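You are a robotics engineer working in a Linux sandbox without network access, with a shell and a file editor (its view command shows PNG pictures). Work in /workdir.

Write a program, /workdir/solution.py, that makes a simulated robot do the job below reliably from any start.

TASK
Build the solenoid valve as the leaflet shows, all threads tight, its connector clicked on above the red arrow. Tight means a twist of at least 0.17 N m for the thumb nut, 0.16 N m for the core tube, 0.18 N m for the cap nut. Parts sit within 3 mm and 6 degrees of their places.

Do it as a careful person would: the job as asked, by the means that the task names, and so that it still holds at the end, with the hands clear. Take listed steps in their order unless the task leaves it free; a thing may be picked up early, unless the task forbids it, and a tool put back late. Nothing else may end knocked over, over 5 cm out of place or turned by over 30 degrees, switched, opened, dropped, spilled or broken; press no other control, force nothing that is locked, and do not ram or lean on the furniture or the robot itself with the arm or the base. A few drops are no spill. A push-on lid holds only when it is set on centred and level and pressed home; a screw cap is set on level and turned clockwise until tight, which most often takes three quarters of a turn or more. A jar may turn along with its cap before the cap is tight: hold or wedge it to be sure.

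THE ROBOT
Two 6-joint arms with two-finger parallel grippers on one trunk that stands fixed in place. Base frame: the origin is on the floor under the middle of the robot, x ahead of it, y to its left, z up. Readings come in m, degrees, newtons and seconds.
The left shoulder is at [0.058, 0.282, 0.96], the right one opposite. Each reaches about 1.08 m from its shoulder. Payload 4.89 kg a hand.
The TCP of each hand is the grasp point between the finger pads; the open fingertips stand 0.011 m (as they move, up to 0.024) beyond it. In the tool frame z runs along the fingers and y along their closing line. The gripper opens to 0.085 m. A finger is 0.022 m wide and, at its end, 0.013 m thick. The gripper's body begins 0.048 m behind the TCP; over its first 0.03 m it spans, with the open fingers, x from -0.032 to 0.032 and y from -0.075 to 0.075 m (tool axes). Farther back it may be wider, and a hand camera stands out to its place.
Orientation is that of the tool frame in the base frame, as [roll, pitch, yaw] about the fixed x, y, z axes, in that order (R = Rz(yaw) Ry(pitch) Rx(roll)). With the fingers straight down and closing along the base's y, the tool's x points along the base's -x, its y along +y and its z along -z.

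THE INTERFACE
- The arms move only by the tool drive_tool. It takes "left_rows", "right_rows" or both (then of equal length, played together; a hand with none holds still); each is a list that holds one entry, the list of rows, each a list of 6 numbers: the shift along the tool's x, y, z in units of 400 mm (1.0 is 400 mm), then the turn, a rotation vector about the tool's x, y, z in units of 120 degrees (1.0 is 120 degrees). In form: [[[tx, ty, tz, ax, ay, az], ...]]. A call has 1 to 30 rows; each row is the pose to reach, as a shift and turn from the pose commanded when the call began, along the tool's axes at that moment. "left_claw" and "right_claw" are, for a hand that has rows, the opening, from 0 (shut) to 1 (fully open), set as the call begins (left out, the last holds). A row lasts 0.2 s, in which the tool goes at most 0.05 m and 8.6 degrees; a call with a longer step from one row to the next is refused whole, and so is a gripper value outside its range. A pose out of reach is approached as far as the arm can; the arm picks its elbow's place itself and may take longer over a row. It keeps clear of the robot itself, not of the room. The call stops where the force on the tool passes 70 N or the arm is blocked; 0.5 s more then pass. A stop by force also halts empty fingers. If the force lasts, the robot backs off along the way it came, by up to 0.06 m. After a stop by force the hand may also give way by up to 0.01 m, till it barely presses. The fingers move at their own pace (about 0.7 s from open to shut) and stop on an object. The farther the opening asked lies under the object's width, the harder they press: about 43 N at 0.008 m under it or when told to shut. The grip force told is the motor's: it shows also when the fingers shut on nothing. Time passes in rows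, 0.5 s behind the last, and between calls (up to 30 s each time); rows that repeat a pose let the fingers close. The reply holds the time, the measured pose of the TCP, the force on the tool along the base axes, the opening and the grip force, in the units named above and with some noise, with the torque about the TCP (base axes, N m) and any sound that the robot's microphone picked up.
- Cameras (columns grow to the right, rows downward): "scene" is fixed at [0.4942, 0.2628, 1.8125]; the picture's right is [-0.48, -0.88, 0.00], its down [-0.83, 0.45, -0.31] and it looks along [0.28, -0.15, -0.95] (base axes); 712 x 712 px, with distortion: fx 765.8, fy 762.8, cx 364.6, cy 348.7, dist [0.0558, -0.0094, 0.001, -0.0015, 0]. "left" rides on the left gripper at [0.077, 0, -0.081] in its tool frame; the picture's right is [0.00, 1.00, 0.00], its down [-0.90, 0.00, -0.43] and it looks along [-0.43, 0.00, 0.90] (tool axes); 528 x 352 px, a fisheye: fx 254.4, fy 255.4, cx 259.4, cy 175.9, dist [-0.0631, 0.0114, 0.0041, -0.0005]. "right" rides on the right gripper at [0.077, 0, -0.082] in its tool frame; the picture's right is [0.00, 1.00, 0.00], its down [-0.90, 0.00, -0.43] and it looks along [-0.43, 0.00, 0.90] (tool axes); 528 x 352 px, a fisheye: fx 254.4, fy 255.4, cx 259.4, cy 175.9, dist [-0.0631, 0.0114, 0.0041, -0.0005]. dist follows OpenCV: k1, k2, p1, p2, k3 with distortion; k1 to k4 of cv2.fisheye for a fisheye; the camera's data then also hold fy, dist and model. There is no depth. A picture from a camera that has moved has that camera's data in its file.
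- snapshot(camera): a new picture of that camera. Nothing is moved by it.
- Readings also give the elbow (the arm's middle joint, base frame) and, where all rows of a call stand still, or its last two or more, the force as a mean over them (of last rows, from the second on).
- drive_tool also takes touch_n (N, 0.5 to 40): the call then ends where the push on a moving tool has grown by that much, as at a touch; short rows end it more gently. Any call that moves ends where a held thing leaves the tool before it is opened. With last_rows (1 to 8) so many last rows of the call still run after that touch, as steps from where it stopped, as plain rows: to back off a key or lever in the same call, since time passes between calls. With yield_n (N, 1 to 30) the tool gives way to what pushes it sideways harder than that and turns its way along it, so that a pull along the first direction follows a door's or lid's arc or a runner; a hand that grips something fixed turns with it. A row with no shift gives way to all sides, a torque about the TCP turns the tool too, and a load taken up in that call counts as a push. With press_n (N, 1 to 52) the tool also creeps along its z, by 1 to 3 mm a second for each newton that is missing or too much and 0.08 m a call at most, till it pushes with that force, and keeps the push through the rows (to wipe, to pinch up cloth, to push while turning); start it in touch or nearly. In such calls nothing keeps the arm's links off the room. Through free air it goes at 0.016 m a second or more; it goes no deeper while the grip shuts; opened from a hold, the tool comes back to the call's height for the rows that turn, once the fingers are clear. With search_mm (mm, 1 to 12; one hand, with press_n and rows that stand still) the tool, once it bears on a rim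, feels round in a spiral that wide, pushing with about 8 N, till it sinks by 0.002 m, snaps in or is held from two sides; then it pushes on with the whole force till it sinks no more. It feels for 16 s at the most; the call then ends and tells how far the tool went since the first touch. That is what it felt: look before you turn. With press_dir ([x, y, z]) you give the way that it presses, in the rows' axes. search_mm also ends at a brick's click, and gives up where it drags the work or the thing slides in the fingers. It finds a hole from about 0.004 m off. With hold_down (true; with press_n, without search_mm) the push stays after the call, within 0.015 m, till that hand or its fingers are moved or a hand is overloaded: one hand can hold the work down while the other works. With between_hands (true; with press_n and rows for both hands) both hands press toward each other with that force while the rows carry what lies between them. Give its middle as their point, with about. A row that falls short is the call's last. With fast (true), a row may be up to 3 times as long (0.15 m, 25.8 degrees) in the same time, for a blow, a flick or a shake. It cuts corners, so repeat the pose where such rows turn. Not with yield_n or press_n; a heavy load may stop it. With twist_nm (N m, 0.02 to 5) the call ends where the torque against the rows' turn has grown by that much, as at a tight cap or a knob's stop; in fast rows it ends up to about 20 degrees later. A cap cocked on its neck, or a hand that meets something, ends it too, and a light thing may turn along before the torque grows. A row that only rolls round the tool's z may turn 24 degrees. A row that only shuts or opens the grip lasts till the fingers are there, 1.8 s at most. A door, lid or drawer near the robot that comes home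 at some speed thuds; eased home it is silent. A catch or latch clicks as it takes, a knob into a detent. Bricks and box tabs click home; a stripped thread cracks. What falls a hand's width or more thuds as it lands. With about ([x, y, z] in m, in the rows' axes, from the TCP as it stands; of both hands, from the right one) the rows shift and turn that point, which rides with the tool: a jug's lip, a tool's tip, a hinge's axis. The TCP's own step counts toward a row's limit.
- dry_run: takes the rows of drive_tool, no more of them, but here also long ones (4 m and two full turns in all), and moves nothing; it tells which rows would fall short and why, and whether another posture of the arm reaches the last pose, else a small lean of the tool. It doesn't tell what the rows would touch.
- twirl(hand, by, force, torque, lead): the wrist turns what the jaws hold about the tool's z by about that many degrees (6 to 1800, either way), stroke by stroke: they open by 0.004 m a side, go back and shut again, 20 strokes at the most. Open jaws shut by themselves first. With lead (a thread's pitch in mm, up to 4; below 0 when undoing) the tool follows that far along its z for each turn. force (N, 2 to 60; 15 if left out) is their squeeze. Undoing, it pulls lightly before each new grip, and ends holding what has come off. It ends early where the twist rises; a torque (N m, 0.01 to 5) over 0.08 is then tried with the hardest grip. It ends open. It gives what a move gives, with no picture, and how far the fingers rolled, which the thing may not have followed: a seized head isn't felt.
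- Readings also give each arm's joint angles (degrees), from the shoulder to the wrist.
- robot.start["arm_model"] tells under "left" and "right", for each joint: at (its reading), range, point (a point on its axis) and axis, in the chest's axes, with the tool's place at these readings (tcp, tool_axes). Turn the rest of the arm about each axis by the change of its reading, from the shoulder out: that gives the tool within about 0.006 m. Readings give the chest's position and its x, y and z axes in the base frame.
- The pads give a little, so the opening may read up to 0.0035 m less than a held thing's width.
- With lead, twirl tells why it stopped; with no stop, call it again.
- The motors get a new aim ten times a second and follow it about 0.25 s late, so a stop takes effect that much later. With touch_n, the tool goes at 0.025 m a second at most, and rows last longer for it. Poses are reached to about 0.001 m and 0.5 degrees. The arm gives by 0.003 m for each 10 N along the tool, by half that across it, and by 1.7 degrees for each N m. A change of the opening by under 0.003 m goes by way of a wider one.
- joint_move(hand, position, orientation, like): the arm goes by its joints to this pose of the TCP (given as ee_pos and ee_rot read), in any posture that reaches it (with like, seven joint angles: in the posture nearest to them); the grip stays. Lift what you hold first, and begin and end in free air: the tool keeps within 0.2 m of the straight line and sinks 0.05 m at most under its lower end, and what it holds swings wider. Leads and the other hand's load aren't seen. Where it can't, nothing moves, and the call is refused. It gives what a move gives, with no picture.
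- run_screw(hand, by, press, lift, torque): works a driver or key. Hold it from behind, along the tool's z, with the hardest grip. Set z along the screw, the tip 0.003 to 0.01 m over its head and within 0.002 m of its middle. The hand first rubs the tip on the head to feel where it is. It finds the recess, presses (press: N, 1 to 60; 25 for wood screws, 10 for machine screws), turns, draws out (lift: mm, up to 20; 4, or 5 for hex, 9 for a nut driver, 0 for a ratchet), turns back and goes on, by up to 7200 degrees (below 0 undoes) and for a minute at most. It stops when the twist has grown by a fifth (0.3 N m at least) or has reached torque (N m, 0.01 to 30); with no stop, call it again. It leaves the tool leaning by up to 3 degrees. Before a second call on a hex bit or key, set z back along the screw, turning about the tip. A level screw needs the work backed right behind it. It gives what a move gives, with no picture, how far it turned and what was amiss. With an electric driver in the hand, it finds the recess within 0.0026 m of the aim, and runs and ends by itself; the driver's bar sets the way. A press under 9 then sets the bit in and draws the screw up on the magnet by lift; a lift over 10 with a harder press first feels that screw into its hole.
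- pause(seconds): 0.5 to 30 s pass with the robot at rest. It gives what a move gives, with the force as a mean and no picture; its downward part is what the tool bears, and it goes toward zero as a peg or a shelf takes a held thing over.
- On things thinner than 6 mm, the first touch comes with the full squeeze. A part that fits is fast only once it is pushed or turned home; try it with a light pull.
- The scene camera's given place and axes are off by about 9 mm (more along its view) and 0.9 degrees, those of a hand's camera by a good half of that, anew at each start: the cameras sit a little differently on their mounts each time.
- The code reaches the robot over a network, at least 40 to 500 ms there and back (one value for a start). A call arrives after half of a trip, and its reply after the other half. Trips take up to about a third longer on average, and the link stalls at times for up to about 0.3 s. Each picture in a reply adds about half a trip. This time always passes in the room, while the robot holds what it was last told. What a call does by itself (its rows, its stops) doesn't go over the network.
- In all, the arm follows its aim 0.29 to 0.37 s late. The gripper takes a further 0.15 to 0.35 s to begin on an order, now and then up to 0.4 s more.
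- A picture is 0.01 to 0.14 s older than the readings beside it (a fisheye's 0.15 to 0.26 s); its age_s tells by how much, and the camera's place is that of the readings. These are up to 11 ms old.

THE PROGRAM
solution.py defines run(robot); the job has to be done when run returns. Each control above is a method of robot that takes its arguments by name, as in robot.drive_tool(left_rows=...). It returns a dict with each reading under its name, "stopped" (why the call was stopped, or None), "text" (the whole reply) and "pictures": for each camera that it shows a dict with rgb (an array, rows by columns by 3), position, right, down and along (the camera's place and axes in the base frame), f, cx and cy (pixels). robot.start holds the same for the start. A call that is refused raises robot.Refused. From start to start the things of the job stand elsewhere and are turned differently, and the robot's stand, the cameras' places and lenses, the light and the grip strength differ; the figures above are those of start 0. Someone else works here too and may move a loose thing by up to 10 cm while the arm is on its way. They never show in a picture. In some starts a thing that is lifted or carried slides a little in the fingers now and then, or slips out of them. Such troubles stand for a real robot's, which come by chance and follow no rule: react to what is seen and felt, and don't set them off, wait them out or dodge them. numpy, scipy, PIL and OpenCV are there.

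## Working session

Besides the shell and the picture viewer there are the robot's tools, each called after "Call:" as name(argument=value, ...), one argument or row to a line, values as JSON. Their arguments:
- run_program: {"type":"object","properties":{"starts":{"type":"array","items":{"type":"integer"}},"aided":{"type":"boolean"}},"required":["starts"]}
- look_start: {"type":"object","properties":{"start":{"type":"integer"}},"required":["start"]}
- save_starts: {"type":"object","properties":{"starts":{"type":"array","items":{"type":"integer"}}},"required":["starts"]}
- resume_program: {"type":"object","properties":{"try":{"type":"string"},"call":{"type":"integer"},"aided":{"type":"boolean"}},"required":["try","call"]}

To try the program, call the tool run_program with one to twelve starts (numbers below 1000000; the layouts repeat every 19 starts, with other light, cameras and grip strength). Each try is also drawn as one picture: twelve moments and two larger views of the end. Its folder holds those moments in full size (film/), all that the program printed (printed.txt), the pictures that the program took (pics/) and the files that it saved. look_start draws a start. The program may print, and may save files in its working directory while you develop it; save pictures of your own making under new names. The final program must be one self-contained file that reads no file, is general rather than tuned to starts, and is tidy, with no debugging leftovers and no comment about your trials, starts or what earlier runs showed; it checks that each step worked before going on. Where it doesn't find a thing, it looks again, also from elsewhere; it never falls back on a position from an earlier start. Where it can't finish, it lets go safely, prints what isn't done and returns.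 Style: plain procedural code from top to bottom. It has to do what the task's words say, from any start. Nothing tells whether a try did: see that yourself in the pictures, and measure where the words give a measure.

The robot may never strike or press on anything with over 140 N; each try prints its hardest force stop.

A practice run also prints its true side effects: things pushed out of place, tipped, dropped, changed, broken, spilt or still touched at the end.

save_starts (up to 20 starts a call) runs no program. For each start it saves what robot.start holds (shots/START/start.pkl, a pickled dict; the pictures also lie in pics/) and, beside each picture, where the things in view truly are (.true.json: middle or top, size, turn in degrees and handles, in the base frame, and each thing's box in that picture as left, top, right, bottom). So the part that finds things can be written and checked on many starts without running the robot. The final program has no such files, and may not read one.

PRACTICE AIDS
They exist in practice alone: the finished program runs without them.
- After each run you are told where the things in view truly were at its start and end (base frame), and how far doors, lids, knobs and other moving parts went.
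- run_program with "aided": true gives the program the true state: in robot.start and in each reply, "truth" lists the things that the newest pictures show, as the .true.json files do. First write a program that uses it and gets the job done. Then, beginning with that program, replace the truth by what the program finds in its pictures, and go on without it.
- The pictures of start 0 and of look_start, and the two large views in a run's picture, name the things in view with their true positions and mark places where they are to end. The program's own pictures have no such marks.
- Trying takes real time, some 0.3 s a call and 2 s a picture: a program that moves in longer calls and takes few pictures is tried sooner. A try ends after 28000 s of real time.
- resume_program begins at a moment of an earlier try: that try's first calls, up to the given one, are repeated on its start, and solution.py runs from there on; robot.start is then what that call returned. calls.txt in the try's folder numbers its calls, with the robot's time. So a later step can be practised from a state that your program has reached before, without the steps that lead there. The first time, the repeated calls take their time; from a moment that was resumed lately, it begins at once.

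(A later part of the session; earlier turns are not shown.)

```bash
cd /workdir; cat src/d_survey.py
```

```text
# ---------------------------------------------------------------- finding the things

def new_thing(name, pose, extra=()):
    return SimpleNamespace(name=name, pose=pose, extra=extra)


def shape_of(thing):
    """A thing's shape; the valve's grows with what is built on it."""
    return SHAPES[thing.name] + thing.extra


def middle_of(thing):
    return apply(thing.pose, cloud(SHAPES[thing.name], 3)).mean(0)


def is_round(prism):
    return prism[2] == prism[4]


@lru_cache(None)
def rest_poses(name):
    """The ways in which a part can lie on the bench, upright first."""
    points, poses = cloud(SHAPES[name], 1.0), [np.eye(4)]
    for spin in (0,) if is_round(SHAPES[name][0]) else (0, 90, 180, 270):
        profile = apply(frame(turn=(0, 0, spin)), points)[:, ::2]
        hull = cv2.convexHull(np.float32(profile))[:, 0]
        for a, b in zip(hull, np.roll(hull, -1, 0)):
            tilt = math.degrees(math.atan2(*(b - a)[::-1]))
            stable = norm(b - a) > 7.5 and 0.05 < (profile.mean(0) - a) @ (b - a) / norm(b - a) ** 2 < 0.95
            if stable and (20 < tilt < 175 or abs(tilt) > 175 and spin == 0 and name not in EITHER_WAY_UP):
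                turned = frame(turn=(0, tilt, 0)) @ frame(turn=(0, 0, spin))
                lying = apply(turned, points)
                poses.append(frame(-np.r_[lying.mean(0)[:2], lying[:, 2].min()]) @ turned)
    return poses


def set_aside(views, things):
    """Splits into patches what the views show besides the mat, the fingers and these things."""
    for view in views:
        known = sum((silhouette(view, shape_of(thing), thing.pose) for thing in things), np.zeros_like(view.mat))
        view.known = (grown(known, 3) > 0) | (view.fingers > 0)
        view.patches = cv2.connectedComponents(np.uint8(~view.known & (view.mat == 0)))[1]


def ground_cover(views, things):
    """For each cell of the bench: whether it is seen past these things, and whether it is seen to be bare."""
    set_aside(views, things)
    bare, seen, ground = 0, 0, np.float32(GROUND + (0, 0, S.table + 3))
    for view in views:
        uv, sighted = map(np.concatenate, zip(*(in_sight(view, strip) for strip in np.array_split(ground, 20))))
        ray = camera(view)[:3, 3] - ground
        weight = sighted * (ray[..., 2] / norm(ray)) ** 3 * (sample(np.uint8(view.known), uv, cv2.INTER_NEAREST) == 0)
        bare, seen = bare + weight * sample(view.mat, uv, cv2.INTER_NEAREST), seen + weight
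    return seen > 0.06, (seen > 0.06) & (bare > 0.25 * seen)


def lumps(seen, bare):
    """The middles and radii of the covered patches of the bench, leaving out its edges and the like."""
    covered = np.uint8(seen & ~bare & (abs(GROUND[..., 0] - 850) < 290) & (GROUND[..., 1] > S.wall + 72) & (GROUND[..., 1] < 660))
    lines = sum(cv2.morphologyEx(covered, cv2.MORPH_OPEN, np.ones(size)) for size in ((1, 141), (141, 1)))
    depth = cv2.distanceTransform(np.uint8(covered > lines), cv2.DIST_L2, 5) * CELL
    peaks, found = (depth == grown(depth, 4)) & (depth > 4.9), []
    for radius, place in sorted(zip(depth[peaks], GROUND[peaks].tolist()), reverse=True):
        if all(apart(place, other) > 1.3 * wide + 4 for other, wide in found):
            found.append((place, radius))
    return [(np.array(place) + (0, 0, S.table), radius) for place, radius in found]


def nearest(views, place, count):
    """The views that show a place best."""
    corners = place + np.array([(12, 0, 0), (-12, 0, 0), (0, 12, 0), (0, -12, 0), (0, 0, 25)])
    clear = [view for view in views if in_sight(view, corners)[1].all()]
    far = [norm(camera(view)[:3, 3] - place) for view in clear]
    return [clear[i] for i in np.argsort(far)[:count] if far[i] < min(far) + 170]


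def colour_of(view, mask):
    """How much redder, bluer and brighter than the mat round it a part of a picture is."""
    x, y, width, height = cv2.boundingRect(mask)
    crop = np.s_[max(y - 20, 0):y + height + 20, max(x - 20, 0):x + width + 20]
    core, mat, rgb = cv2.erode(mask[crop], np.ones((3, 3))) > 0, view.mat[crop] > 0, view.rgb[crop]
    if not (core.any() and mat.any()):
        return np.zeros(3)
    red, green, blue = np.log((rgb[core].mean(0) + 12) / (np.median(rgb[mat], 0) + 12))
    return np.array([red - green, blue - green, green])


def colour_fit(name, colour):
    odd = (colour - COLOURS[name]) / (np.array((0.08, 0.08, 0.35)) + 0.3 * np.abs(COLOURS[name]))
    return math.exp(-0.25 * odd @ odd)


def could_be(views, place, names):
    """Those parts that the patch at a place may be, going by its size and colour where it shows smallest."""
    found = []
    for view in views:
        uv, sighted = in_sight(view, place + (0, 0, 4))
        column, row = np.int32(uv + 0.5)
        if sighted and view.patches[row, column]:
            mask = np.uint8(view.patches == view.patches[row, column])
            found.append((math.sqrt(mask.sum()) * norm(camera(view)[:3, 3] - place) / view.focal[0], colour_of(view, mask)))
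    size, colour = min(found, key=lambda f: f[0], default=(0, np.zeros(3)))
    spans = {name: np.sort(np.ptp(cloud(SHAPES[name], 3), axis=0)) for name in names}
    return [name for name, span in spans.items() if colour_fit(name, colour) > 0.25 and
            0.55 * math.sqrt(span[0] * span[1]) < size < 1.5 * math.sqrt(span[1] * span[2]) + 12]


def has_bright_rim(views, pose):
    """Tells the strainer from the large spring, which stands as wide and as high."""
    ring, gleam = np.array([heading(angle) for angle in range(0, 360, 15)]), []
    for view in views:
        rim, hole = (sample(view.rgb, in_sight(view, apply(pose, radius * ring + (0, 0, 16.6)))[0][None])[0].mean(1) + 12
                     for radius in (7.8, 2.5))
        gleam.append(np.percentile(rim, 30) / hole.mean())
    return np.mean(gleam) > 1.45


def looks_fit(views, name, shape, pose):
    """How well the colour within a posed part's outline suits that part, from 0 to 1."""
    colour = np.mean([colour_of(view, np.uint8(silhouette(view, shape, pose) > view.known)) for view in views], 0)
    twin = name in ('strainer', 'large spring') and tilt_of(pose) < 5 and has_bright_rim(views, pose) != (name == 'strainer')
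    return colour_fit(name, colour) / (1 + twin)


def likeness(views, name, shape, pose):
    """How well a posed part explains far views: by its edges, by filling its patch of the picture, and by colour."""
    fills, showing = [], []
    for view in views:
        mask = np.uint8(silhouette(view, shape, pose) > view.known)
        labels = view.patches[mask > 0]
        if labels.any():
            left, top, width, height = cv2.boundingRect(mask)
            crop = np.s_[max(top - 20, 0):top + height + 20, max(left - 20, 0):left + width + 20]
            beyond = np.isin(view.patches[crop], labels[labels > 0]) > grown(mask[crop], 3)
            fills.append((labels > 0).sum() / (len(labels) + beyond.sum()))
            showing.append(view)
    if not fills:
        return 0.0
    fill = np.mean(sorted(fills)[len(fills) // 3:]) * len(fills) / len(views)
    return support(views, shape, pose) * fill * looks_fit(showing, name, shape, pose)


def turns(shape, pose):
    """Whether it shows when a shape in this pose is turned on the bench."""
    return not is_round(shape[0]) or 5 < tilt_of(pose) < 175


def placings(views, shape, place, rest, reach):
    """The rough poses near a place in which a shape that rests this way fits the views' edges best."""
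    yaws = range(0, 360, 6 if shape[0][2] > 50 else 15) if turns(shape, rest) else (0,)
    poses, scores = zip(*(slide(views[:2 if any(yaws) else None], shape, frame(place, (0, 0, yaw)) @ rest, reach,
                                max(1.5, reach / 12)) for yaw in yaws))
    return [poses[i] for i in np.argsort(scores)[::-1] if scores[i] >= max(scores[i - 1], scores[(i + 1) % len(yaws)])][:3]


def refined(views, shape, pose):
    return fit(views, shape, slide(views, shape, pose, 4)[0], (3, 3, 0, 0, 0, 8 * turns(shape, pose)), (3, 2, 1.5, 1))


def weigh(views, name, place, rests, reach):
    """A part's best pose near a place in close views, and the weight of all the edges that speak for it."""
    shape = SHAPES[name]
    poses = [refined(views, shape, pose) for rest in rests for pose in placings(views, shape, place, rest, reach)]
    weights = [(edge_scores(views, shape, pose) - 0.2).sum() * (1 if tilt_of(pose) < 5 else 0.9) for pose in poses]
    pose = poses[np.argmax(weights)]
    return pose, max(weights) * looks_fit(views, name, shape, pose)


def identify(views, name, place, reach):
    """The pose in which close views show a part near a place; None if they show nothing there, or another part.
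    Only after a mishap may it lie otherwise than upright."""
    shape = SHAPES[name]
    pose, weight = weigh(views, name, place, rest_poses(name)[:None if S.sweeps > 1 else 1], reach)
    rivals = [weigh(views, other, place, [np.eye(4)], reach)[1]
              for other in could_be(views, place, {step.name for step in STEPS[S.done:]} - {name})]
    note('examined', name, weight, support(views, shape, pose), looks_fit(views, name, shape, pose), np.array(rivals))
    if support(views, shape, pose) < (0.15 if 'spring' in name else 0.27) or looks_fit(views, name, shape, pose) < 0.25 or \
            max(rivals, default=0) > 1.25 * weight + 15:
        return None
    return fit(views, shape, pose, (2, 2, 0, 0, 0, 3 * turns(shape, pose)), (1, 0.7, 0.7))


def doubts(name, place):
    """One, and one more for each time that a hand has gone for this part at this place before."""
    return 1 + sum(name == other and apart(place, there) < 20 for other, there in S.tried)


def recognise(views, things, wanted, least):
    """Adds to the things those wanted parts that seem to stand on the bench, the likeliest first."""
    offers = []
    for place, radius in lumps(*ground_cover(views, things)) if wanted else ():
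        chosen = nearest(views, place, 4)
        for name in could_be(chosen, place, set(wanted)):
            shape = SHAPES[name] + (S.valve.extra if name == 'valve body' else ())
            wide, long = (max(pick(prism[2:4]) for prism in SHAPES[name]) for pick in (min, max))
            for pose in placings(chosen, shape, place, np.eye(4), long - wide + 14) if wide / 2 < radius < wide + 16 else ():
                if likeness(chosen, name, shape, pose) > 0.02:
                    pose = refined(chosen, shape, pose)
                    offers.append((likeness(chosen, name, shape, pose) / doubts(name, place), pose, name))
    for score, pose, name in sorted(offers, key=lambda offer: -offer[0]):
        thing = new_thing(name, pose, S.valve.extra if name == 'valve body' else ())
        if score > least and name in wanted and all(apart(middle_of(thing), middle_of(other)) > 18 for other in things):
            wanted.remove(name)
            things.append(thing)
            note('seen', name, round(score, 2), pose[:3, 3], round(yaw_of(pose)), round(tilt_of(pose)))


def clutter_of(seen, bare, things):
    """How high to take all else on the bench to be: like the leaflet, it rises behind its front edge.
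    A patch that only hugs a known thing is that thing's shadow."""
    beside = np.zeros_like(bare)
    for thing in things:
        points = apply(thing.pose, cloud(shape_of(thing), 2))
        covered = np.zeros(bare.shape, np.uint8)
        covered[cells(points)] = 1
        beside |= cv2.distanceTransform(1 - covered, cv2.DIST_L2, 5) * CELL < 16 + 0.3 * np.ptp(points[:, 2])
    unknown = np.uint8(~bare & (seen | (grown(np.uint8(beside), 8) == 0)) & np.maximum.accumulate(bare, 0))
    patches = cv2.connectedComponents(cv2.morphologyEx(unknown, cv2.MORPH_OPEN, np.ones((4, 4))))[1]
    unknown = np.isin(patches, patches[(patches > 0) & ~beside])
    rows = np.arange(len(GROUND))[:, None]
    depth = (rows - np.maximum.accumulate(np.where(unknown, 0, rows), 0)) * CELL
    return np.float32(unknown * np.minimum(15 + 1.9 * depth, np.where(GROUND[..., 0] > 850, 280, 45)))


def sweep(hand, number):
    """Pictures of a hand's half of the bench; each sweep looks from other places."""
    side, aside, height = SIDE[hand], (0, 70, -50)[number % 3], S.table + (160, 140, 180)[number % 3]
    end = 520 if hand == 'left' else -S.wall - 200
    plan = [(660, y, 90) for y in np.linspace(end, 30, 4)] + [(850, y, -90) for y in np.linspace(100, end - 40, 3)]
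    return [view_from(hand, (x, side * (y + aside), height, side * (yaw - aside / 2), 0)) for x, y, yaw in plan]


def view_from(hand, stance):
    """A picture from a stance, or from as near to it as the arm gets freely."""
    stance, maps = np.array(stance, float), terrain()
    for _ in range(20):
        raised = stance + (0, 0, 40, 0, 0)
        if wrist_joints(hand, raised, 4) is not None and room(hand, raised, 85, maps) >= 12:
            break
        way, facing = (480, 270 * SIDE[hand]) - stance[:2], bearing(hand, stance) + 11 * SIDE[hand]
        stance[:3] += (*12 * way / norm(way), 6)
        stance[3] = np.clip(stance[3], facing - 150, facing + 150)
    travel(hand, stance)
    return look(hand)


def find_wall():
    """A wall stands just beyond the bench's right end, which shows as a long straight edge."""
    ys, borne, count = np.arange(-850, -450, 1.5), 0, 8
    lines = np.stack(np.meshgrid(np.arange(630, 1000, 5.0), ys, [S.table]), -1)[:, :, 0]
    for x, height in ((740, 230), (780, 150), (680, 190)):
        view = view_from('right', (x, -320, S.table + height, 0, 0))
        uv, sighted = in_sight(view, lines)
        along = np.gradient(uv, axis=1)
        double = 2 * np.arctan2(along[..., 0], -along[..., 1])
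        borne += ((sample(view.field, uv) * np.dstack([np.cos(double), np.sin(double)])).sum(2) * sighted).sum(1)
        count += sighted.sum(1)
        score = borne / count
        end = ys[score.argmax()]
        note('wall', end, score.max(), score[abs(ys - end) > 12].max())
        if score.max() > 0.1 + 1.3 * score[abs(ys - end) > 12].max():
            S.wall = end - 55
            return
    raise Trouble('the end of the bench is not to be seen')


def find_valve(views):
    """Looks for the valve in the views, and tells whether it is there. Its arrow is taken to face as before."""
    found = []
    recognise(views, found, ['valve body'], 0.28)
    if found:
        turned = S.valve.pose is not None and abs(wrap(yaw_of(found[0].pose) - yaw_of(S.valve.pose))) > 90
        S.valve.pose, S.sighted = found[0].pose @ frame(turn=(0, 0, 180 * turned)), {}
    return bool(found)


def search(views, name, sure):
    """Looks closely at the patches that the sure things don't explain, the likeliest first, till one is the part."""
    offers, tried, reach = [], [], 8 + np.ptp(cloud(SHAPES[name], 3), axis=0).max() / 3.5
    for place, radius in lumps(*ground_cover(views, sure)):
        if radius < 35 and nearest(views, place, 3):
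            pose, weight = weigh(nearest(views, place, 3), name, place, rest_poses(name), reach)
            offers.append((weight / doubts(name, place), np.r_[middle_of(new_thing(name, pose))[:2], S.table]))
    for weight, place in sorted(offers, key=lambda offer: -offer[0]):
        if len(tried) < 6 and all(apart(place, other) > 20 for other in tried):
            tried.append(place)
            close = views_round(HANDS[int(place[1] < 0)], place)
            set_aside(close, sure)
            part = new_thing(name, identify(close, name, place, 12))
            note('searched', name, place, weight, part.pose is not None)
            if part.pose is not None:
                S.things = [part] + [thing for thing in S.things if thing is S.valve or
                                     thing.name != name and apart(middle_of(thing), middle_of(part)) > 14]
                S.clutter = clutter_of(*ground_cover(views + close, S.things), S.things)
                return


def survey():
    """Finds the valve and all parts that are still to be built, and maps what else stands on the bench."""
    if S.wall == GROUND[0, 0, 1]:
        find_wall()
    views = [view for hand in HANDS for view in sweep(hand, S.sweeps)]
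    S.sweeps += 1
    half = len(views) // 2
    if not (find_valve(views) if S.calibrated else find_valve(views[:half]) or find_valve(views[half:])):
        raise Trouble('the valve body is not to be seen')
    if not S.calibrated:
        S.things = [S.valve]
        S.clutter = np.maximum(clutter_of(*ground_cover(views, S.things), S.things), 80)
        calibrate()
    sure, wanted, needed = [S.valve], [step.name for step in STEPS[S.done:]], STEPS[S.done].name
    recognise(views, sure, wanted, 0.35)
    S.things = list(sure)
    recognise(views, S.things, wanted, 0.16)
    S.clutter = clutter_of(*ground_cover(views, S.things), S.things)
    if not S.placed and needed not in [thing.name for thing in (sure if S.sweeps > 1 else S.things)]:
        search(views, needed, sure)


def arrow_side(views, pose):
    """1 if the red arrow shows on the -y side of this pose of the valve, -1 if on the other, 0 if on neither."""
    patch, counts = np.array([(x, y, 7.5) for x in range(-12, 13) for y in range(-47, -29)]), [0, 0]
    for view in views:
        for side in (0, 1):
            uv, sighted = in_sight(view, apply(pose @ frame(turn=(0, 0, 180 * side)), patch))
            tints = tint(sample(view.rgb, uv[None])[0])
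            counts[side] += (sighted & (tints[:, 0] > 0.55) & (tints[:, 0] + tints[:, 1] > 0.35)).sum()
    note('arrow', *counts)
    return int(counts[0] > 3 * counts[1] + 30) - int(counts[1] > 3 * counts[0] + 30)


def views_of(hand, place, plan):
    """Pictures from stances given as distance ahead and aside, height, yaw and lean, as the arm faces a place."""
    facing = bearing(hand, place) + 9 * SIDE[hand]
    return [view_from(hand, (*(place + ahead * heading(facing) + aside * heading(facing + 90) + (0, 0, height)),
                             facing + yaw, lean)) for ahead, aside, height, yaw, lean in plan]


def views_round(hand, place):
    """Close pictures of a place on the bench, from above and from either side."""
    return views_of(hand, place, ((77, 0, 80, 0, 0), (0, 20, 75, -90, 0), (0, -20, 75, 90, 0)))


def seat_camera(views, pose):
    """Fits a hand camera's seat and the valve body's pose to views of the body; gives that pose."""
    shape, hand, mount_give, tries = SHAPES['valve body'], views[0].hand, (4, 4, 4, 0.5, 0.5, 0.5), []
    for seat in [(x, y, 0) for x in (-7, 0, 7) for y in (-7, 0, 7)]:
        S.mount[hand] = frame(seat)
        tried = slide(views[1::2], shape, pose, 20, 2)[0]
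        tried = fit(views[1::2], shape, tried, (9, 9, 0, 0, 0, 3), (6, 4, 3, 2), mount_give=mount_give)
        tries.append((support(views[1::2], shape, tried), S.mount[hand], tried))
    _, S.mount[hand], pose = max(tries, key=lambda t: t[0])
    pose = fit(views, shape, pose, (9, 9, 0, 0, 0, 3), (4, 3, 2, 1.5), mount_give=mount_give)
    return fit(views, shape, pose, (3, 3, 1, 0, 0, 1), (2, 1.5, 1, 1, 0.7, 0.7, 0.7), mount_give=mount_give)


def calibrate():
    """Finds from pictures of the valve body how each camera really sits on its hand, and where the arrow is."""
    for hand in HANDS:
        views = views_of(hand, S.valve.pose[:3, 3],
                         ((-30, 0, 110, 0, 35), (0, -60, 110, -20, 0), (0, 0, 100, -45, 0), (0, 0, 100, -135, 0),
                          (-60, 0, 150, -155, 0), (0, 60, 110, 20, 0), (0, 0, 100, 45, 0), (0, 0, 100, 135, 0)))
        pose = seat_camera(views, frame((0, 0, S.table - S.valve.pose[2, 3])) @ S.valve.pose)
        scores = [support([view], SHAPES['valve body'], pose) for view in views]
        note('calibrated', hand, pose[:3, 3], yaw_of(pose), S.mount[hand][:3, 3], np.array(scores))
        if min(scores) < max(0.35, 0.7 * np.median(scores)):
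            S.mount[hand] = np.eye(4)
            raise Trouble('the pictures of the valve body disagree')
        side = arrow_side(views, pose)
        if not side:
            raise Trouble('the red arrow is not to be seen')
        S.valve.pose = S.sighted[hand] = pose @ frame(turn=(0, 0, 90 - 90 * side))
        S.level[hand] = pose[2, 3]
    S.calibrated = True


def sight_valve(hand):
    """The valve's pose as this arm's own readings have it."""
    if hand not in S.sighted:
        shape, pose = shape_of(S.valve), S.valve.pose.copy()
        pose[2, 3] = S.level[hand]
        views = views_of(hand, pose[:3, 3], [(0, 0, 100, yaw, 0) for yaw in (-135, -45, 45, 135)])
        pose = fit(views, shape, slide(views, shape, pose, 12, 1.5)[0], (3, 3, 0, 0, 0, 4), (4, 3, 2, 1.5, 1, 0.7, 0.7))
        note('sighted', hand, pose[:3, 3], yaw_of(pose), support(views, shape, pose))
        if support(views, shape, pose) < 0.4:
            raise Trouble('the valve is not where it was')
        if arrow_side(views, pose) < 0:
            S.valve.pose = pose @ frame(turn=(0, 0, 180))
            raise Trouble('the valve has been turned round')
        S.valve.pose = S.sighted[hand] = pose
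    return S.sighted[hand]
```

```bash
cd /workdir; cat src/e_hold.py
```

```text
# ---------------------------------------------------------------- taking and setting down

def grip_prism(part):
    return SHAPES[part.name][GRIPS[part.name][0] if tilt_of(part.pose) < 15 else 0]


def grip_axis(part):
    """Which of its axes, x or y, the fingers close along on a square part."""
    axis = int(part.name in ('valve body', 'bonnet'))
    return axis if abs(part.pose[2, axis]) < 0.2 else 1 - axis


def grip_width(part):
    return 2 * grip_prism(part)[2 + grip_axis(part)]


def grip_yaws(part):
    """The tool's yaws at which the fingers close squarely on a part."""
    axis = part.pose[:3, 2]
    if not is_round(grip_prism(part)):
        across = part.pose[:3, grip_axis(part)]
    elif abs(axis[2]) < 0.97:
        across = np.cross(axis, (0, 0, 1))
    else:
        return np.arange(-220, 221, 10)
    return math.degrees(math.atan2(across[1], across[0])) + np.arange(-450, 451, 180) if abs(across[2]) < 0.2 else []


def grip_at(part, yaw, lean, turn=0):
    """The best stance of this yaw and lean to hold a part, and how good a hold it is. With turn, the part is to be
    set down with the tool leaning so much more: fingertips that then stand out below it make it fall that far."""
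    prism, tip = grip_prism(part), tip_reach(grip_width(part))
    axes = tool_at((0, 0, 0, yaw, lean))[:3, :3]
    corners = np.array([(-11, 0, tip), (11, 0, tip)]) @ axes.T
    points = apply(part.pose, cloud(SHAPES[part.name], 3))
    lowest = points[:, 2].min() + (GRIPS[part.name][1] if tilt_of(part.pose) < 15 else 1.8)
    line = apply(part.pose, np.outer(np.arange(prism[5], prism[6], 0.5), (0, 0, 1)))
    places = np.r_[line.mean(0)[:2], lowest - corners[:, 2].min()] + np.outer(np.arange(-50, 51), heading(yaw))

    def on_pads(points, edge):
        local = (points - places[:, None]) @ axes
        return (abs(local[..., 0]) < 11 + edge) & (local[..., 2] < tip + edge) & (local[..., 2] > tip - 37), local
    touching, local = on_pads(line, -0.5)
    worth = np.minimum(touching.sum(1) / 2, 9) - 0.2 * abs((local[..., 0] * touching).sum(1) / (touching.sum(1) + 1e-6))
    worth -= 0.3 * np.maximum(abs(np.arange(-50, 51) + tip * math.sin(math.radians(lean))) - 12, 0)
    wider = abs((points - line[0]) @ axes[:, 1]) > grip_width(part) / 2 + 1.2
    worth[on_pads(points[wider], 0)[0].any(1)] = -99
    if turn:
        up = axes @ tool_at((0, 0, 0, yaw, lean + turn))[2, :3]
        worth -= 0.7 * np.maximum((points @ up).min() + 1.8 - ((places[:, None] + corners) @ up).min(1), 0)
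    return np.r_[places[worth.argmax()], yaw, lean], worth.max()


def opening_for(part):
    return grip_width(part) + 11


def has_left(view, thing):
    """Whether a view shows bare mat where a thing near it should be."""
    mask = silhouette(view, shape_of(thing), thing.pose) > view.fingers
    return in_sight(view, middle_of(thing))[1] and mask.sum() > 200 and view.mat[mask].mean() > 0.8


def examine(hand, part, stance):
    """Looks closely at a part, at last from over a stance, to make sure of what it is and to learn just how it lies.
    Tells whether these pictures suffice: a fallen part has to be seen from all round."""
    place, wary = np.r_[middle_of(part)[:2], S.level[hand]], S.troubles or tilt_of(part.pose) > 15
    over = stance + (0, 0, max(prism[6] for prism in SHAPES[part.name]) / 2 + 12, 0, 0)
    above = over + np.r_[77 * heading(stance[3]), 0, 0]
    if stance[4] or room(hand, above + (0, 0, 40, 0, 0), 85, terrain()) < 8:
        above = over + np.r_[-45 * heading(bearing(hand, stance)), 0, 0] + (0, 0, 20, 0, 0)
    views = views_round(hand, place) if wary else [view_from(hand, above)]
    travel(hand, over, min(85, opening_for(part) + (25 if room(hand, over, opening_for(part) + 25, terrain([part])) else 0)))
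    views.append(look(hand))
    others = [thing for thing in S.things if thing is not part]
    for thing in others if not S.troubles else ():
        if any(has_left(view, thing) for view in views):
            raise Trouble(f'the {thing.name} is not where it was')
    set_aside(views, others)
    pose = identify(views, part.name, place, 12)
    if pose is None or has_left(views[-1], new_thing(part.name, pose)):
        raise Trouble(f'the {part.name} is not where it seemed to be')
    part.pose = pose
    note('found', part.name, part.pose[:3, 3], round(yaw_of(part.pose), 1), round(tilt_of(part.pose)))
    return wary or tilt_of(pose) < 15


def take(hand, part, stance):
    """Goes down round a part and grips it."""
    width = grip_width(part)
    travel(hand, stance + (0, 0, 6, 0, 0), opening_for(part))
    centre(hand, np.zeros(3), stance, 1.0)
    shift(hand, (0, 0, stance[2] - tool(hand)[2, 3]), 5, touch_n=5)
    if tool(hand)[2, 3] > stance[2] + 2.5:
        raise Trouble(f'the fingers met something at the {part.name}')
    set_fingers(hand, width - 9)
    part.in_tool, part.width = inv(tool(hand)) @ part.pose, gap(hand)
    part.in_tool[1, 3] = 0
    note('held', part.name, part.in_tool[:3, 3], gap(hand), S.last[hand + '_finger_force'])
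    if not -3.5 < gap(hand) - width < 2.5:
        set_fingers(hand, opening_for(part))
        raise Trouble(f'the {part.name} is not gripped as meant')
    S.held[hand] = part


def let_go(hand):
    """Takes the weight off the fingers and opens them."""
    part, S.held[hand] = S.held[hand], None
    if force(hand)[2] > 3:
        shift(hand, (0, 0, 0.3 * force(hand)[2]))
    part.pose = tool(hand) @ part.in_tool
    set_fingers(hand, part.width + 9)


def free_spots(part, builders):
    """Places with room for a part, the handiest first: near to it, and in good reach of an arm that can build it."""
    free = cv2.distanceTransform(np.uint8(heights([part]) == 0), cv2.DIST_L2, 5)[::10, ::10] * CELL
    spots = GROUND[::10, ::10] + (0, 0, S.table)
    long, wide = (max(prism[side] for prism in SHAPES[part.name]) for side in (2, 3))
    good = (free > wide + 22) & (spots[..., 0] > 650) & (abs(spots[..., 1]) < 450)
    good[good] = [any(wrist_joints(hand, np.r_[spot + (0, 0, 90), 0, 0], 35) is not None for hand in builders)
                  for spot in spots[good]]
    cost = norm(spots - middle_of(part)) - 6 * np.minimum(free, long + 55) + 3 * np.maximum(720 - spots[..., 0], 0)
    return spots[good][cost[good].argsort()]


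def set_down_stances(hand, part, yaw_now, lean, spots, maps):
    """Stances of this lean that bring a held part down on one of the spots, the handiest first."""
    for least in (12, 4):
        for spot in spots[:150:3]:
            for yaw in yaw_now + np.array([0, 30, -30, 60, -60, 90, -90, 130, -130, 180, -180]):
                axes = tool_at((0, 0, 0, yaw, lean))
                points = apply(axes @ part.in_tool, cloud(SHAPES[part.name], 3))
                tips = apply(axes, np.array([(x, 0, tip_reach(part.width)) for x in (-11, 11)]))
                sink = min(points[:, 2].min(), tips[:, 2].min() - 1.5)
                stance = np.r_[spot - np.r_[points.mean(0)[:2], sink], yaw, lean]
                if wrist_joints(hand, stance + (0, 0, 20, 0, 0), 3) is not None and \
                        room(hand, stance, part.width + 9, maps, part) >= least:
                    yield stance


def landing(name, pose):
    """The pose in which a part comes to rest when it is let go just over the bench."""
    points = cloud(SHAPES[name], 3)
    if tilt_of(pose) < 50:
        level = frame(turn=(0, 0, yaw_of(pose)))
        pose = frame(apply(pose, points).mean(0) - apply(level, points).mean(0)) @ level
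    return frame((0, 0, S.table - apply(pose, points)[:, 2].min())) @ pose


def set_down(hand, stance):
    """Carries the held part to a stance and lets it go there, once the bench bears it."""
    part = S.held[hand]
    travel(hand, stance + (0, 0, 10, 0, 0))
    shift(hand, (0, 0, stance[2] - 1 - tool(hand)[2, 3]), 2, touch_n=4)
    check_grip(hand)
    note('set down', part.name, tool(hand)[2, 3] - stance[2])
    let_go(hand)
    part.pose = landing(part.name, part.pose)


def restagings(part, builders, maps):
    """Hands, grips and stances to set down at, that leave a part in a builder's reach and, if it can be, more upright."""
    spots, tilt = free_spots(part, builders), tilt_of(part.pose)
    points = cloud(SHAPES[part.name], 3)
    tipping = math.degrees(math.atan2(points[points[:, 2] < 1, 0].max(), points[:, 2].mean()))
    goals = [] if tilt < 15 else [(0, 0), (tipping / 3, 2), (tipping * 0.6, 4)] + \
        [(tilt_of(rest), 12) for rest in rest_poses(part.name) if 15 < tilt_of(rest) < tilt - 25]
    offers = []
    for hand in HANDS:
        for yaw in grip_yaws(part)[::1 if tilt < 175 else 2]:
            ahead = math.degrees(math.atan2(part.pose[:3, 2] @ heading(yaw), part.pose[2, 2]))
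            for turn, cost in [(0, 25)] + [(sign * (abs(ahead) - goal), cost) for goal, cost in goals
                                           for sign in ((1, -1) if tilt > 175 else (np.sign(ahead),))]:
                for lean in range(-66, 40, 6) if turn else (0, -15, -25, -35, -43, -50, -57, 15, 28):
                    if -67 < lean + turn < 40:
                        stance, worth = grip_at(part, yaw, lean, turn)
                        space = worth > 1.5 and room(hand, stance, opening_for(part), maps)
                        if space and wrist_joints(hand, stance + (0, 0, 30, 0, 0)) is not None:
                            ease = 4 * (wrist_joints(hand, stance, 12) is not None) - abs(lean) / 15 - \
                                abs(yaw - stance_of(hand)[3]) / 150
                            offers.append((worth + 3 * math.log(space) + ease - cost, hand, stance, turn))
    offers.sort(key=lambda offer: -offer[0])
    for _, hand, stance, turn in offers[:12] + [offer for offer in offers[12:] if not offer[3]][:4]:
        part.in_tool, part.width = inv(tool_at(stance)) @ part.pose, grip_width(part)
        for goal in islice(set_down_stances(hand, part, stance[3], stance[4] + turn, spots, maps), 0, 60, 4):
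            yield hand, stance, goal
```

```bash
cd /workdir; cat src/f_build.py
```

```text
# ---------------------------------------------------------------- building

def place_of(step, valve):
    return valve @ frame((step.x, step.y, step.seat))


def work_stance(step, valve, yaw, height):
    """The upright stance with the fingertips at this height over the bench, at a step's place."""
    return np.r_[place_of(step, valve)[:2, 3], valve[2, 3] + height + 24, yaw, 0]


def builders(step, valve, spare=3):
    """The arms that reach a step's place with the fingers straight down."""
    height = max(step.mouth, 60, 136 * (step.mouth > 110 or step.y != 0)) + slack(step.name) + 2 + GRIPS[step.name][1]
    return [hand for hand in HANDS if wrist_joints(hand, work_stance(step, valve, 0, height), spare) is not None]


def bring_valve_in_reach():
    """Drags the valve the least way that brings all its places into the reach of an arm."""
    for _ in range(4):
        valve, maps = S.valve, terrain([S.valve])
        if all(builders(step, valve.pose) for step in STEPS[S.done:]):
            return
        moves = sorted(((far, way, turn) for far in range(10, 130, 6) for way in range(110, 251, 10)
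                        for turn in range(-24, 25, 8)), key=lambda move: move[0] + abs(move[2]) / 2 + 40 * (move[0] > 45))
        grips = [(hand, grip_at(valve, yaw, lean)[0]) for lean in (0, -15, 15, -30, 28)
                 for hand in HANDS for yaw in grip_yaws(valve)]
        grips = [(hand, stance) for hand, stance in grips
                 if wrist_joints(hand, stance + (0, 0, 50, 0, 0), 3) is not None and room(hand, stance, 70, maps)]
        for far, way, turn in moves:
            place = valve.pose[:3, 3]
            change = [frame(place + share * far * heading(way), (0, 0, share * turn)) @ frame(-place)
                      for share in (0.25, 0.5, 0.75, 1)]
            if all(builders(step, change[-1] @ valve.pose, 7) for step in STEPS[S.done:]) and \
                    not any(maps[4][cells(apply(c @ valve.pose, cloud(shape_of(valve), 4)))].any() for c in change):
                drags = [(hand, stance, np.r_[apply(change[-1], stance[:3]), stance[3] + turn, stance[4]])
                         for hand, stance in grips]
                drags = [drag for drag in drags if room(drag[0], drag[2], 70, maps)]
                if drags:
                    break
        else:
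            raise Trouble('no way to bring the valve into reach')
        hand, stance, goal = drags[0]
        note('drag', hand, far, way, turn, stance)
        sight_valve(hand)
        take(hand, valve, stance)
        follow(hand, resampled(np.array([stance_of(hand), goal]), 3, 1.5))
        let_go(hand)
        S.sighted = {}
        sight_valve(hand)
    raise Trouble('the valve does not come into reach')


def plan_build(part, step, hands, at_part, at_valve):
    """A hand, a grip and a yaw at the valve that take an upright part straight to its place; or None."""
    offers, square = [], not is_round(SHAPES[part.name][0])
    for hand in hands if tilt_of(part.pose) < 15 else ():
        valve = S.sighted.get(hand, S.valve.pose)
        facing = bearing(hand, valve[:3, 3]) + 9 * SIDE[hand]
        fits = lru_cache(None)(lambda yaw: room(hand, work_stance(step, valve, yaw, step.stop + GRIPS[part.name][1]),
                                                grip_width(part) + 14, at_valve))
        grip = grip_at(part, grip_yaws(part)[0], 0)[0]
        for yaw in grip_yaws(part):
            stance = np.r_[grip[:3], yaw, 0]
            space = wrist_joints(hand, stance + (0, 0, 50, 0, 0), 3) is not None and \
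                room(hand, stance, opening_for(part), at_part)
            turn = yaw_of(valve) - yaw_of(part.pose)
            ends = yaw + turn + np.arange(-720, 721, 180 if part.name == 'bonnet' else 360) if square else \
                round(facing, -1) + np.arange(-60, 61, 30)
            for end in ends if space else ():
                if abs(end - facing) < 160 and fits(end):
                    effort = abs(yaw - stance_of(hand)[3]) / 150 + abs(end - yaw) / 200 + abs(end - facing) / 300
                    reach = max(apart(stance, S.shoulder[hand]), apart(valve[:3, 3], S.shoulder[hand]))
                    offers.append((math.log(min(space, 12) * min(fits(end), 12)) - effort - reach / 200, hand, stance, end))
    return max(offers, key=lambda offer: offer[0])[1:] if offers else None


def plan_move(part, step, near_hand):
    """The next move with a part: hand, grip, and either the yaw at the valve or a stance to set it down at first.
    A part that stays lying is to lie across the arm, for so it can be stood up."""
    hands = builders(step, S.valve.pose)
    for trim in (0, 6):
        S.trim = trim
        maps = terrain([part]), terrain([part, S.valve])
        plan = near_hand in hands and plan_build(part, step, [near_hand], *maps) or plan_build(part, step, hands, *maps)
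        if plan:
            return *plan, None
        for hand, stance, goal in restagings(part, hands, maps[0]):
            landed = new_thing(part.name, landing(part.name, tool_at(goal) @ part.in_tool))
            across = abs(landed.pose[:3, 2] @ heading(bearing(hand, goal))) < 0.7
            if across if tilt_of(landed.pose) > 15 else plan_build(landed, step, hands, *maps):
                return hand, stance, None, goal
    raise Trouble(f'no way to take hold of the {part.name}')


def fetch(step):
    """Takes the step's part, first standing it up or moving it nearer if need be. Gives the hand and its yaw to be."""
    parts = [thing for thing in S.things if thing.name == step.name]
    if not parts:
        raise Trouble(f'the {step.name} has not been seen')
    part, examined = sorted(parts, key=lambda p: apart(p.pose[:3, 3], S.valve.pose[:3, 3]))[S.troubles // 2 % len(parts)], None
    S.tried.append((part.name, middle_of(part)))
    for _ in range(14):
        hand, stance, yaw, goal = plan_move(part, step, examined)
        note('plan', part.name, 'build' if goal is None else 'restage', hand, stance, yaw, goal)
        if goal is None:
            sight_valve(hand)
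        if examined != hand:
            examined = hand if examine(hand, part, stance) else None
            continue
        take(hand, part, stance)
        if goal is None:
            part.as_gripped = look(hand), part.in_tool
            return hand, yaw
        set_down(hand, goal)
        examined = None
    raise Trouble(f'the {step.name} can not be brought to the valve')


def foot(hand):
    """Where the held part's foot is; its height counts from the bench."""
    return (tool(hand) @ S.held[hand].in_tool)[:3, 3] - (0, 0, S.level[hand])


def check_hold(hand, view):
    """Sees how the part sits in the fingers now. A slide shows against the picture taken when it was gripped."""
    part = S.held[hand]
    shape, (before, in_tool) = SHAPES[part.name], part.as_gripped
    points = cloud(shape, 0.7 + shape[0][2] / 40)
    points = apply(in_tool, points[~hidden(shape, points, apply(inv(before.tool @ in_tool), camera(before)[:3, 3]))])
    uv, shown = in_sight(before, apply(before.tool, points))
    then, slides, alike = sample(before.field, uv[None])[0], np.arange(0, slack(part.name), 0.4), []
    for slid in slides:
        uv, still = in_sight(view, apply(view.tool, points + (0, 0, slid)))
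        a, b = then[shown & still].ravel(), sample(view.field, uv[None])[0][shown & still].ravel()
        alike.append(a @ b / (norm(a) * norm(b) + 1e-6))
    slid = slides[np.argmax(alike)] if max(alike) > max(alike[0] + 0.08, 0.35) else 0
    in_tool = frame((0, 0, slid)) @ in_tool
    seen = inv(view.tool) @ fit([view], shape, view.tool @ in_tool, (0.4, 0.4, 1, 0, 0, 0 if is_round(shape[0]) else 3),
                                (2.5, 1.5, 1, 0.7))
    note('hold', part.name, 'slid %.1f alike %.2f %.2f' % (slid, alike[0], max(alike)), 'fit', seen[:3, 3] - in_tool[:3, 3],
         'yaw %.1f' % yaw_of(inv(in_tool) @ seen))
    seen[[0, 2], 3] = in_tool[[0, 2], 3]
    part.in_tool = seen


def check_valve(hand, view):
    """Makes sure that the valve still stands where it was sighted."""
    part, shape = S.held[hand], shape_of(S.valve)
    cover = [(SHAPES[part.name], tool(hand) @ part.in_tool)]
    pose = fit([view], shape, S.sighted[hand], (2, 2, 0, 0, 0, 2), (3, 2, 1, 0.7), cover)
    moved = inv(S.sighted[hand]) @ pose
    note('valve', moved[:2, 3], 'yaw %.2f' % yaw_of(moved), 'sup %.2f' % support([view], shape, pose, cover))
    if support([view], shape, pose, cover) < 0.25 or norm(moved[:2, 3]) > 2.5 or abs(yaw_of(moved)) > 2:
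        raise Trouble('the valve is not where it was')


def aim(hand, place, within):
    """Brings the held part over its place, turned as it has to be."""
    part = S.held[hand]
    for _ in range(0 if is_round(SHAPES[part.name][0]) else 3):
        turn = wrap(yaw_of(place) - yaw_of(tool(hand) @ part.in_tool), 180)
        if abs(turn) > 0.3:
            drive(hand, [frame(turn=(0, 0, -turn * share)) for share in (0.5, 1, 1)])
    centre(hand, part.in_tool[:3, 3], place[:3, 3], within)


def lower(hand, height):
    """Lowers the held part's foot gently to a height; tells whether it touched on the way."""
    touched = shift(hand, (0, 0, height - foot(hand)[2]), 1.3, touch_n=3)
    check_grip(hand)
    return bool(touched)


def feel_in(hand, place):
    """Rubs the held part lightly over ever farther points round its place, giving way where it is pushed aside.
    Tells whether it sank."""
    top = foot(hand)[2]
    for k in range(12):
        way, push = (place[:3, 3] + 0.5 * math.sqrt(k) * heading(137.5 * k) - foot(hand))[:2], force(hand)[:2]
        way = np.r_[way / 4 + push / 6 if norm(push) > 2.2 else way, 0] @ tool(hand)[:3, :3]
        drive(hand, [frame(way * share) for share in (0.33, 0.67, 1, 1)], press_n=3)
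        check_grip(hand)
        if foot(hand)[2] < top - 1.5:
            note('felt in', k, (foot(hand) - place[:3, 3])[:2], foot(hand)[2] - top, force(hand))
            return True
    return False


def insert(hand, step, place):
    """Lowers the held part into its place, feeling for the way in where it meets a rim."""
    part, near = S.held[hand], min(2.5, (step.mouth - step.stop) / 2)
    for _ in range(3):
        view = look(hand)
        check_hold(hand, view)
        check_valve(hand, view)
        aim(hand, place, 1.0)
        if not lower(hand, step.mouth + 3):
            aim(hand, place, 0.4)
        off = foot(hand) - place[:3, 3]
        for _ in range(8):
            touched = lower(hand, step.stop - 4)
            note('down', part.name, 'aimed', off[:2], 'at', (foot(hand) - place[:3, 3])[:2], 'over stop %.1f' % (foot(hand)[2] - step.stop), force(hand), touched)
            if not touched:
                raise Trouble(f'nothing bears the {part.name}')
            if clicks_on(hand, step) if step.y else foot(hand)[2] < step.stop + near:
                return
            if not feel_in(hand, place):
                break
        shift(hand, (0, 0, step.mouth + slack(part.name) - foot(hand)[2]), 3)
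    raise Trouble(f'the {part.name} does not go in')


def tighten(hand, step):
    """Twists a part by its widest rim with the hardest grip; tells whether it stood the twist that it needs."""
    valve, width = S.sighted[hand], 2 * max(prism[2] for prism in SHAPES[step.name])
    facing = bearing(hand, valve[:3, 3]) + 9 * SIDE[hand]
    stance = work_stance(step, valve, facing + wrap(yaw_of(valve) + 15 - facing, 180), step.rim + tip_reach(width) - 24)
    for twist in (TIGHT, TIGHT, step.twist + 0.04, step.twist + 0.02, step.twist):
        follow(hand, resampled(np.array([stance_of(hand), np.r_[stance[:2], tool(hand)[2, 3], stance[3:]]]), 5, 7), width + 9)
        centre(hand, np.zeros(3), stance, 0.6)
        shift(hand, (0, 0, stance[2] - tool(hand)[2, 3]), 3, touch_n=5)
        set_fingers(hand, 0)
        gripped, before = abs(gap(hand) - width) < 3, stance_of(hand)[3]
        stopped = gripped and drive(hand, [frame(turn=(0, 0, angle + 1)) for angle in range(30)], twist_nm=twist)
        note('tighten', step.name, twist, 'went %.1f' % (before - stance_of(hand)[3]), gap(hand), S.last[hand + '_finger_force'], force(hand), stopped)
        set_fingers(hand, width + 9)
        if stopped and 'torque grew' in stopped:
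            return True
    return False


def screw(hand, step):
    """Runs the part down its thread and tightens it."""
    valve, turns = S.sighted[hand], (step.stop - step.seat) / PITCH
    goal = work_stance(step, valve, bearing(hand, valve[:3, 3]) + 9 * SIDE[hand], step.tips)
    if apart(tool(hand)[:3, 3], goal) > 3:
        travel(hand, goal, grip_width(new_thing(step.name, np.eye(4))) + 9)
    for turn in range(1, round(turns) + 4):
        if tilt_of(tool(hand)) < 179.1:
            follow(hand, [stance_of(hand) * (1, 1, 1, 1, 0)] * 2)
        if abs(goal[2] - tool(hand)[2, 3]) > 0.9:
            shift(hand, (0, 0, goal[2] - tool(hand)[2, 3]), 4, touch_n=6)
        centre(hand, np.zeros(3), goal, 0.6)
        S.last = S.robot.twirl(hand=hand, by=360, lead=PITCH, torque=TIGHT)
        stopped = S.last['stopped'] or ''
        if stopped or turn > turns:
            note('screwed', step.name, turn, S.last.get('fingers rolled'), stopped)
        if 'torque asked for' in stopped or (stopped or turn > turns) and tighten(hand, step):
            return
    raise Trouble(f'the {step.name} does not get tight')


def clicks_on(hand, step):
    """Presses the held connector, and tells whether it went home."""
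    for push in (14, 19) if foot(hand)[2] < step.mouth + 2 else ():
        drive(hand, [np.eye(4)] * 8, press_n=push)
        note('pressed', push, foot(hand)[2] - step.seat, force(hand), [l for l in S.last['text'].split('\n') if 'heard' in l])
        check_grip(hand)
        if 'snap' in S.last['text'] or 'click' in S.last['text']:
            return True
    return False


def built(steps):
    """What these steps add to the valve body's shape."""
    return tuple((x + step.x, y + step.y, hx, hy, corner, z0 + step.seat, z1 + step.seat, sign) for step in steps
                 for x, y, hx, hy, corner, z0, z1, sign in SHAPES[step.name] if sign > 0 or z1 > 25)


def inspect(hand, step):
    """Looks at a step's part on the valve. Gives its pose against its place, and how well the pictures bear it out."""
    valve = sight_valve(hand)
    shape, place = SHAPES[step.name], place_of(step, valve)
    cover = [(SHAPES['valve body'] + built(other for other in STEPS[:S.done] if other is not step), valve)]
    facing = bearing(hand, place[:3, 3]) + 9 * SIDE[hand]
    yaws = facing + np.array([45, -45]) * np.sign(stance_of(hand)[3] - facing + 1e-6)
    views = [view_from(hand, work_stance(step, valve, yaw, step.stop + 20) + np.r_[25 * heading(yaw), 0, 0]) for yaw in yaws]
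    give = (1, 1, 0.3, 0.5, 0.5, 0 if is_round(shape[0]) else 4)
    tries = [fit(views, shape, frame((0, 0, high)) @ place, give, (2, 1.5, 1, 0.7), cover) for high in (0, 4, 8, 13, 18)]
    scores = [support(views, shape, pose, cover) for pose in tries]
    best = int(np.argmax(np.array(scores) - (0, 0.1, 0.1, 0.1, 0.1)))
    off = inv(place) @ tries[best]
    note('inspected', step.name, off[:3, 3], 'tilt %.1f yaw %.1f' % (tilt_of(off), yaw_of(off)), np.array(scores))
    return off, scores[best]


def is_there(hand, step):
    """Whether a part that has gone from the bench sits at its place already."""
    on_bench, to_build = ([thing.name for thing in things].count(step.name) for things in (S.things, STEPS[S.done:]))
    if not S.troubles or on_bench == to_build:
        return False
    S.valve.extra = built(STEPS[:S.done + 1])
    return inspect(hand, step)[1] > (0.25 if S.placed else 0.45)


def build(step):
    """Does one step of the leaflet, and sees that it worked."""
    bring_valve_in_reach()
    hand = min(builders(step, S.valve.pose), key=lambda h: apart(S.shoulder[h], S.valve.pose[:3, 3]) - 200 * (h in S.sighted))
    if not is_there(hand, step):
        S.valve.extra, S.placed = built(STEPS[:S.done]), False
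        turned = yaw_of(inspect(hand, STEPS[9])[0]) if step.name == 'connector' else DRAG * (step.name == 'coil')
        hand, yaw = fetch(step)
        travel(hand, work_stance(step, S.sighted[hand], yaw, step.mouth + 10 + GRIPS[step.name][1]))
        insert(hand, step, place_of(step, S.sighted[hand] @ frame(turn=(0, 0, turned))))
        S.things = [thing for thing in S.things if thing is not S.held[hand]]
        S.valve.extra, S.placed = built(STEPS[:S.done + 1]), True
        let_go(hand)
    if step.twist:
        screw(hand, step)
    off, score = inspect(hand, step)
    if score < 0.2 or off[2, 3] > 3.5:
        raise Trouble(f'the {step.name} does not sit in its place')
    S.done, S.placed = S.done + 1, False


def make_safe():
    """Sets down what a hand still holds, and takes both hands up."""
    for hand in HANDS:
        part = S.held[hand]
        try:
            if part and gap(hand) < part.width - 3:
                S.held[hand] = None
            elif part and part is not S.valve:
                shift(hand, (0, 0, 12), 4)
                stance = stance_of(hand)
                goal = next(set_down_stances(hand, part, *stance[3:], free_spots(part, [hand]), terrain([part])), None)
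                if goal is not None:
                    set_down(hand, goal)
        except Trouble as trouble:
            print('While setting down:', trouble)
        if S.held[hand]:
            let_go(hand)
        if tool(hand)[2, 3] < S.table + 170:
            shift(hand, (0, 0, min(70, S.table + 175 - tool(hand)[2, 3])), 15)


def begin(robot):
    chest = np.array(robot.start['chest position'])
    vars(S).update(robot=robot, last=robot.start, table=740, wall=-900, done=0, troubles=0, sweeps=0, trim=0, things=[], tried=[],
                   sighted={}, level={}, calibrated=False, placed=False,
                   valve=new_thing('valve body', None), held=dict.fromkeys(HANDS), mount={h: np.eye(4) for h in HANDS},
                   shoulder={h: 1000 * (chest + robot.start['arm_model'][h]['point'][0]) for h in HANDS},
                   clutter=np.float32(np.clip(1.9 * (GROUND[..., 0] - 900), 80, 280)))


def run(robot):
    begin(robot)
    while S.done < len(STEPS) and S.troubles < 6 and S.last['t'] < 4500:
        try:
            if S.troubles or not S.sweeps:
                survey()
            build(STEPS[S.done])
            S.troubles = 0
        except (Trouble, robot.Refused) as trouble:
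            note('TROUBLE', STEPS[S.done].name, trouble)
            S.troubles += 1
            make_safe()
    try:
        for hand in HANDS:
            travel(hand, parking(hand))
    except (Trouble, robot.Refused) as trouble:
        print('While parking:', trouble)
    print('Not done: ' + ', '.join(step.name for step in STEPS[S.done:]) if STEPS[S.done:] else 'The valve is built.')
```

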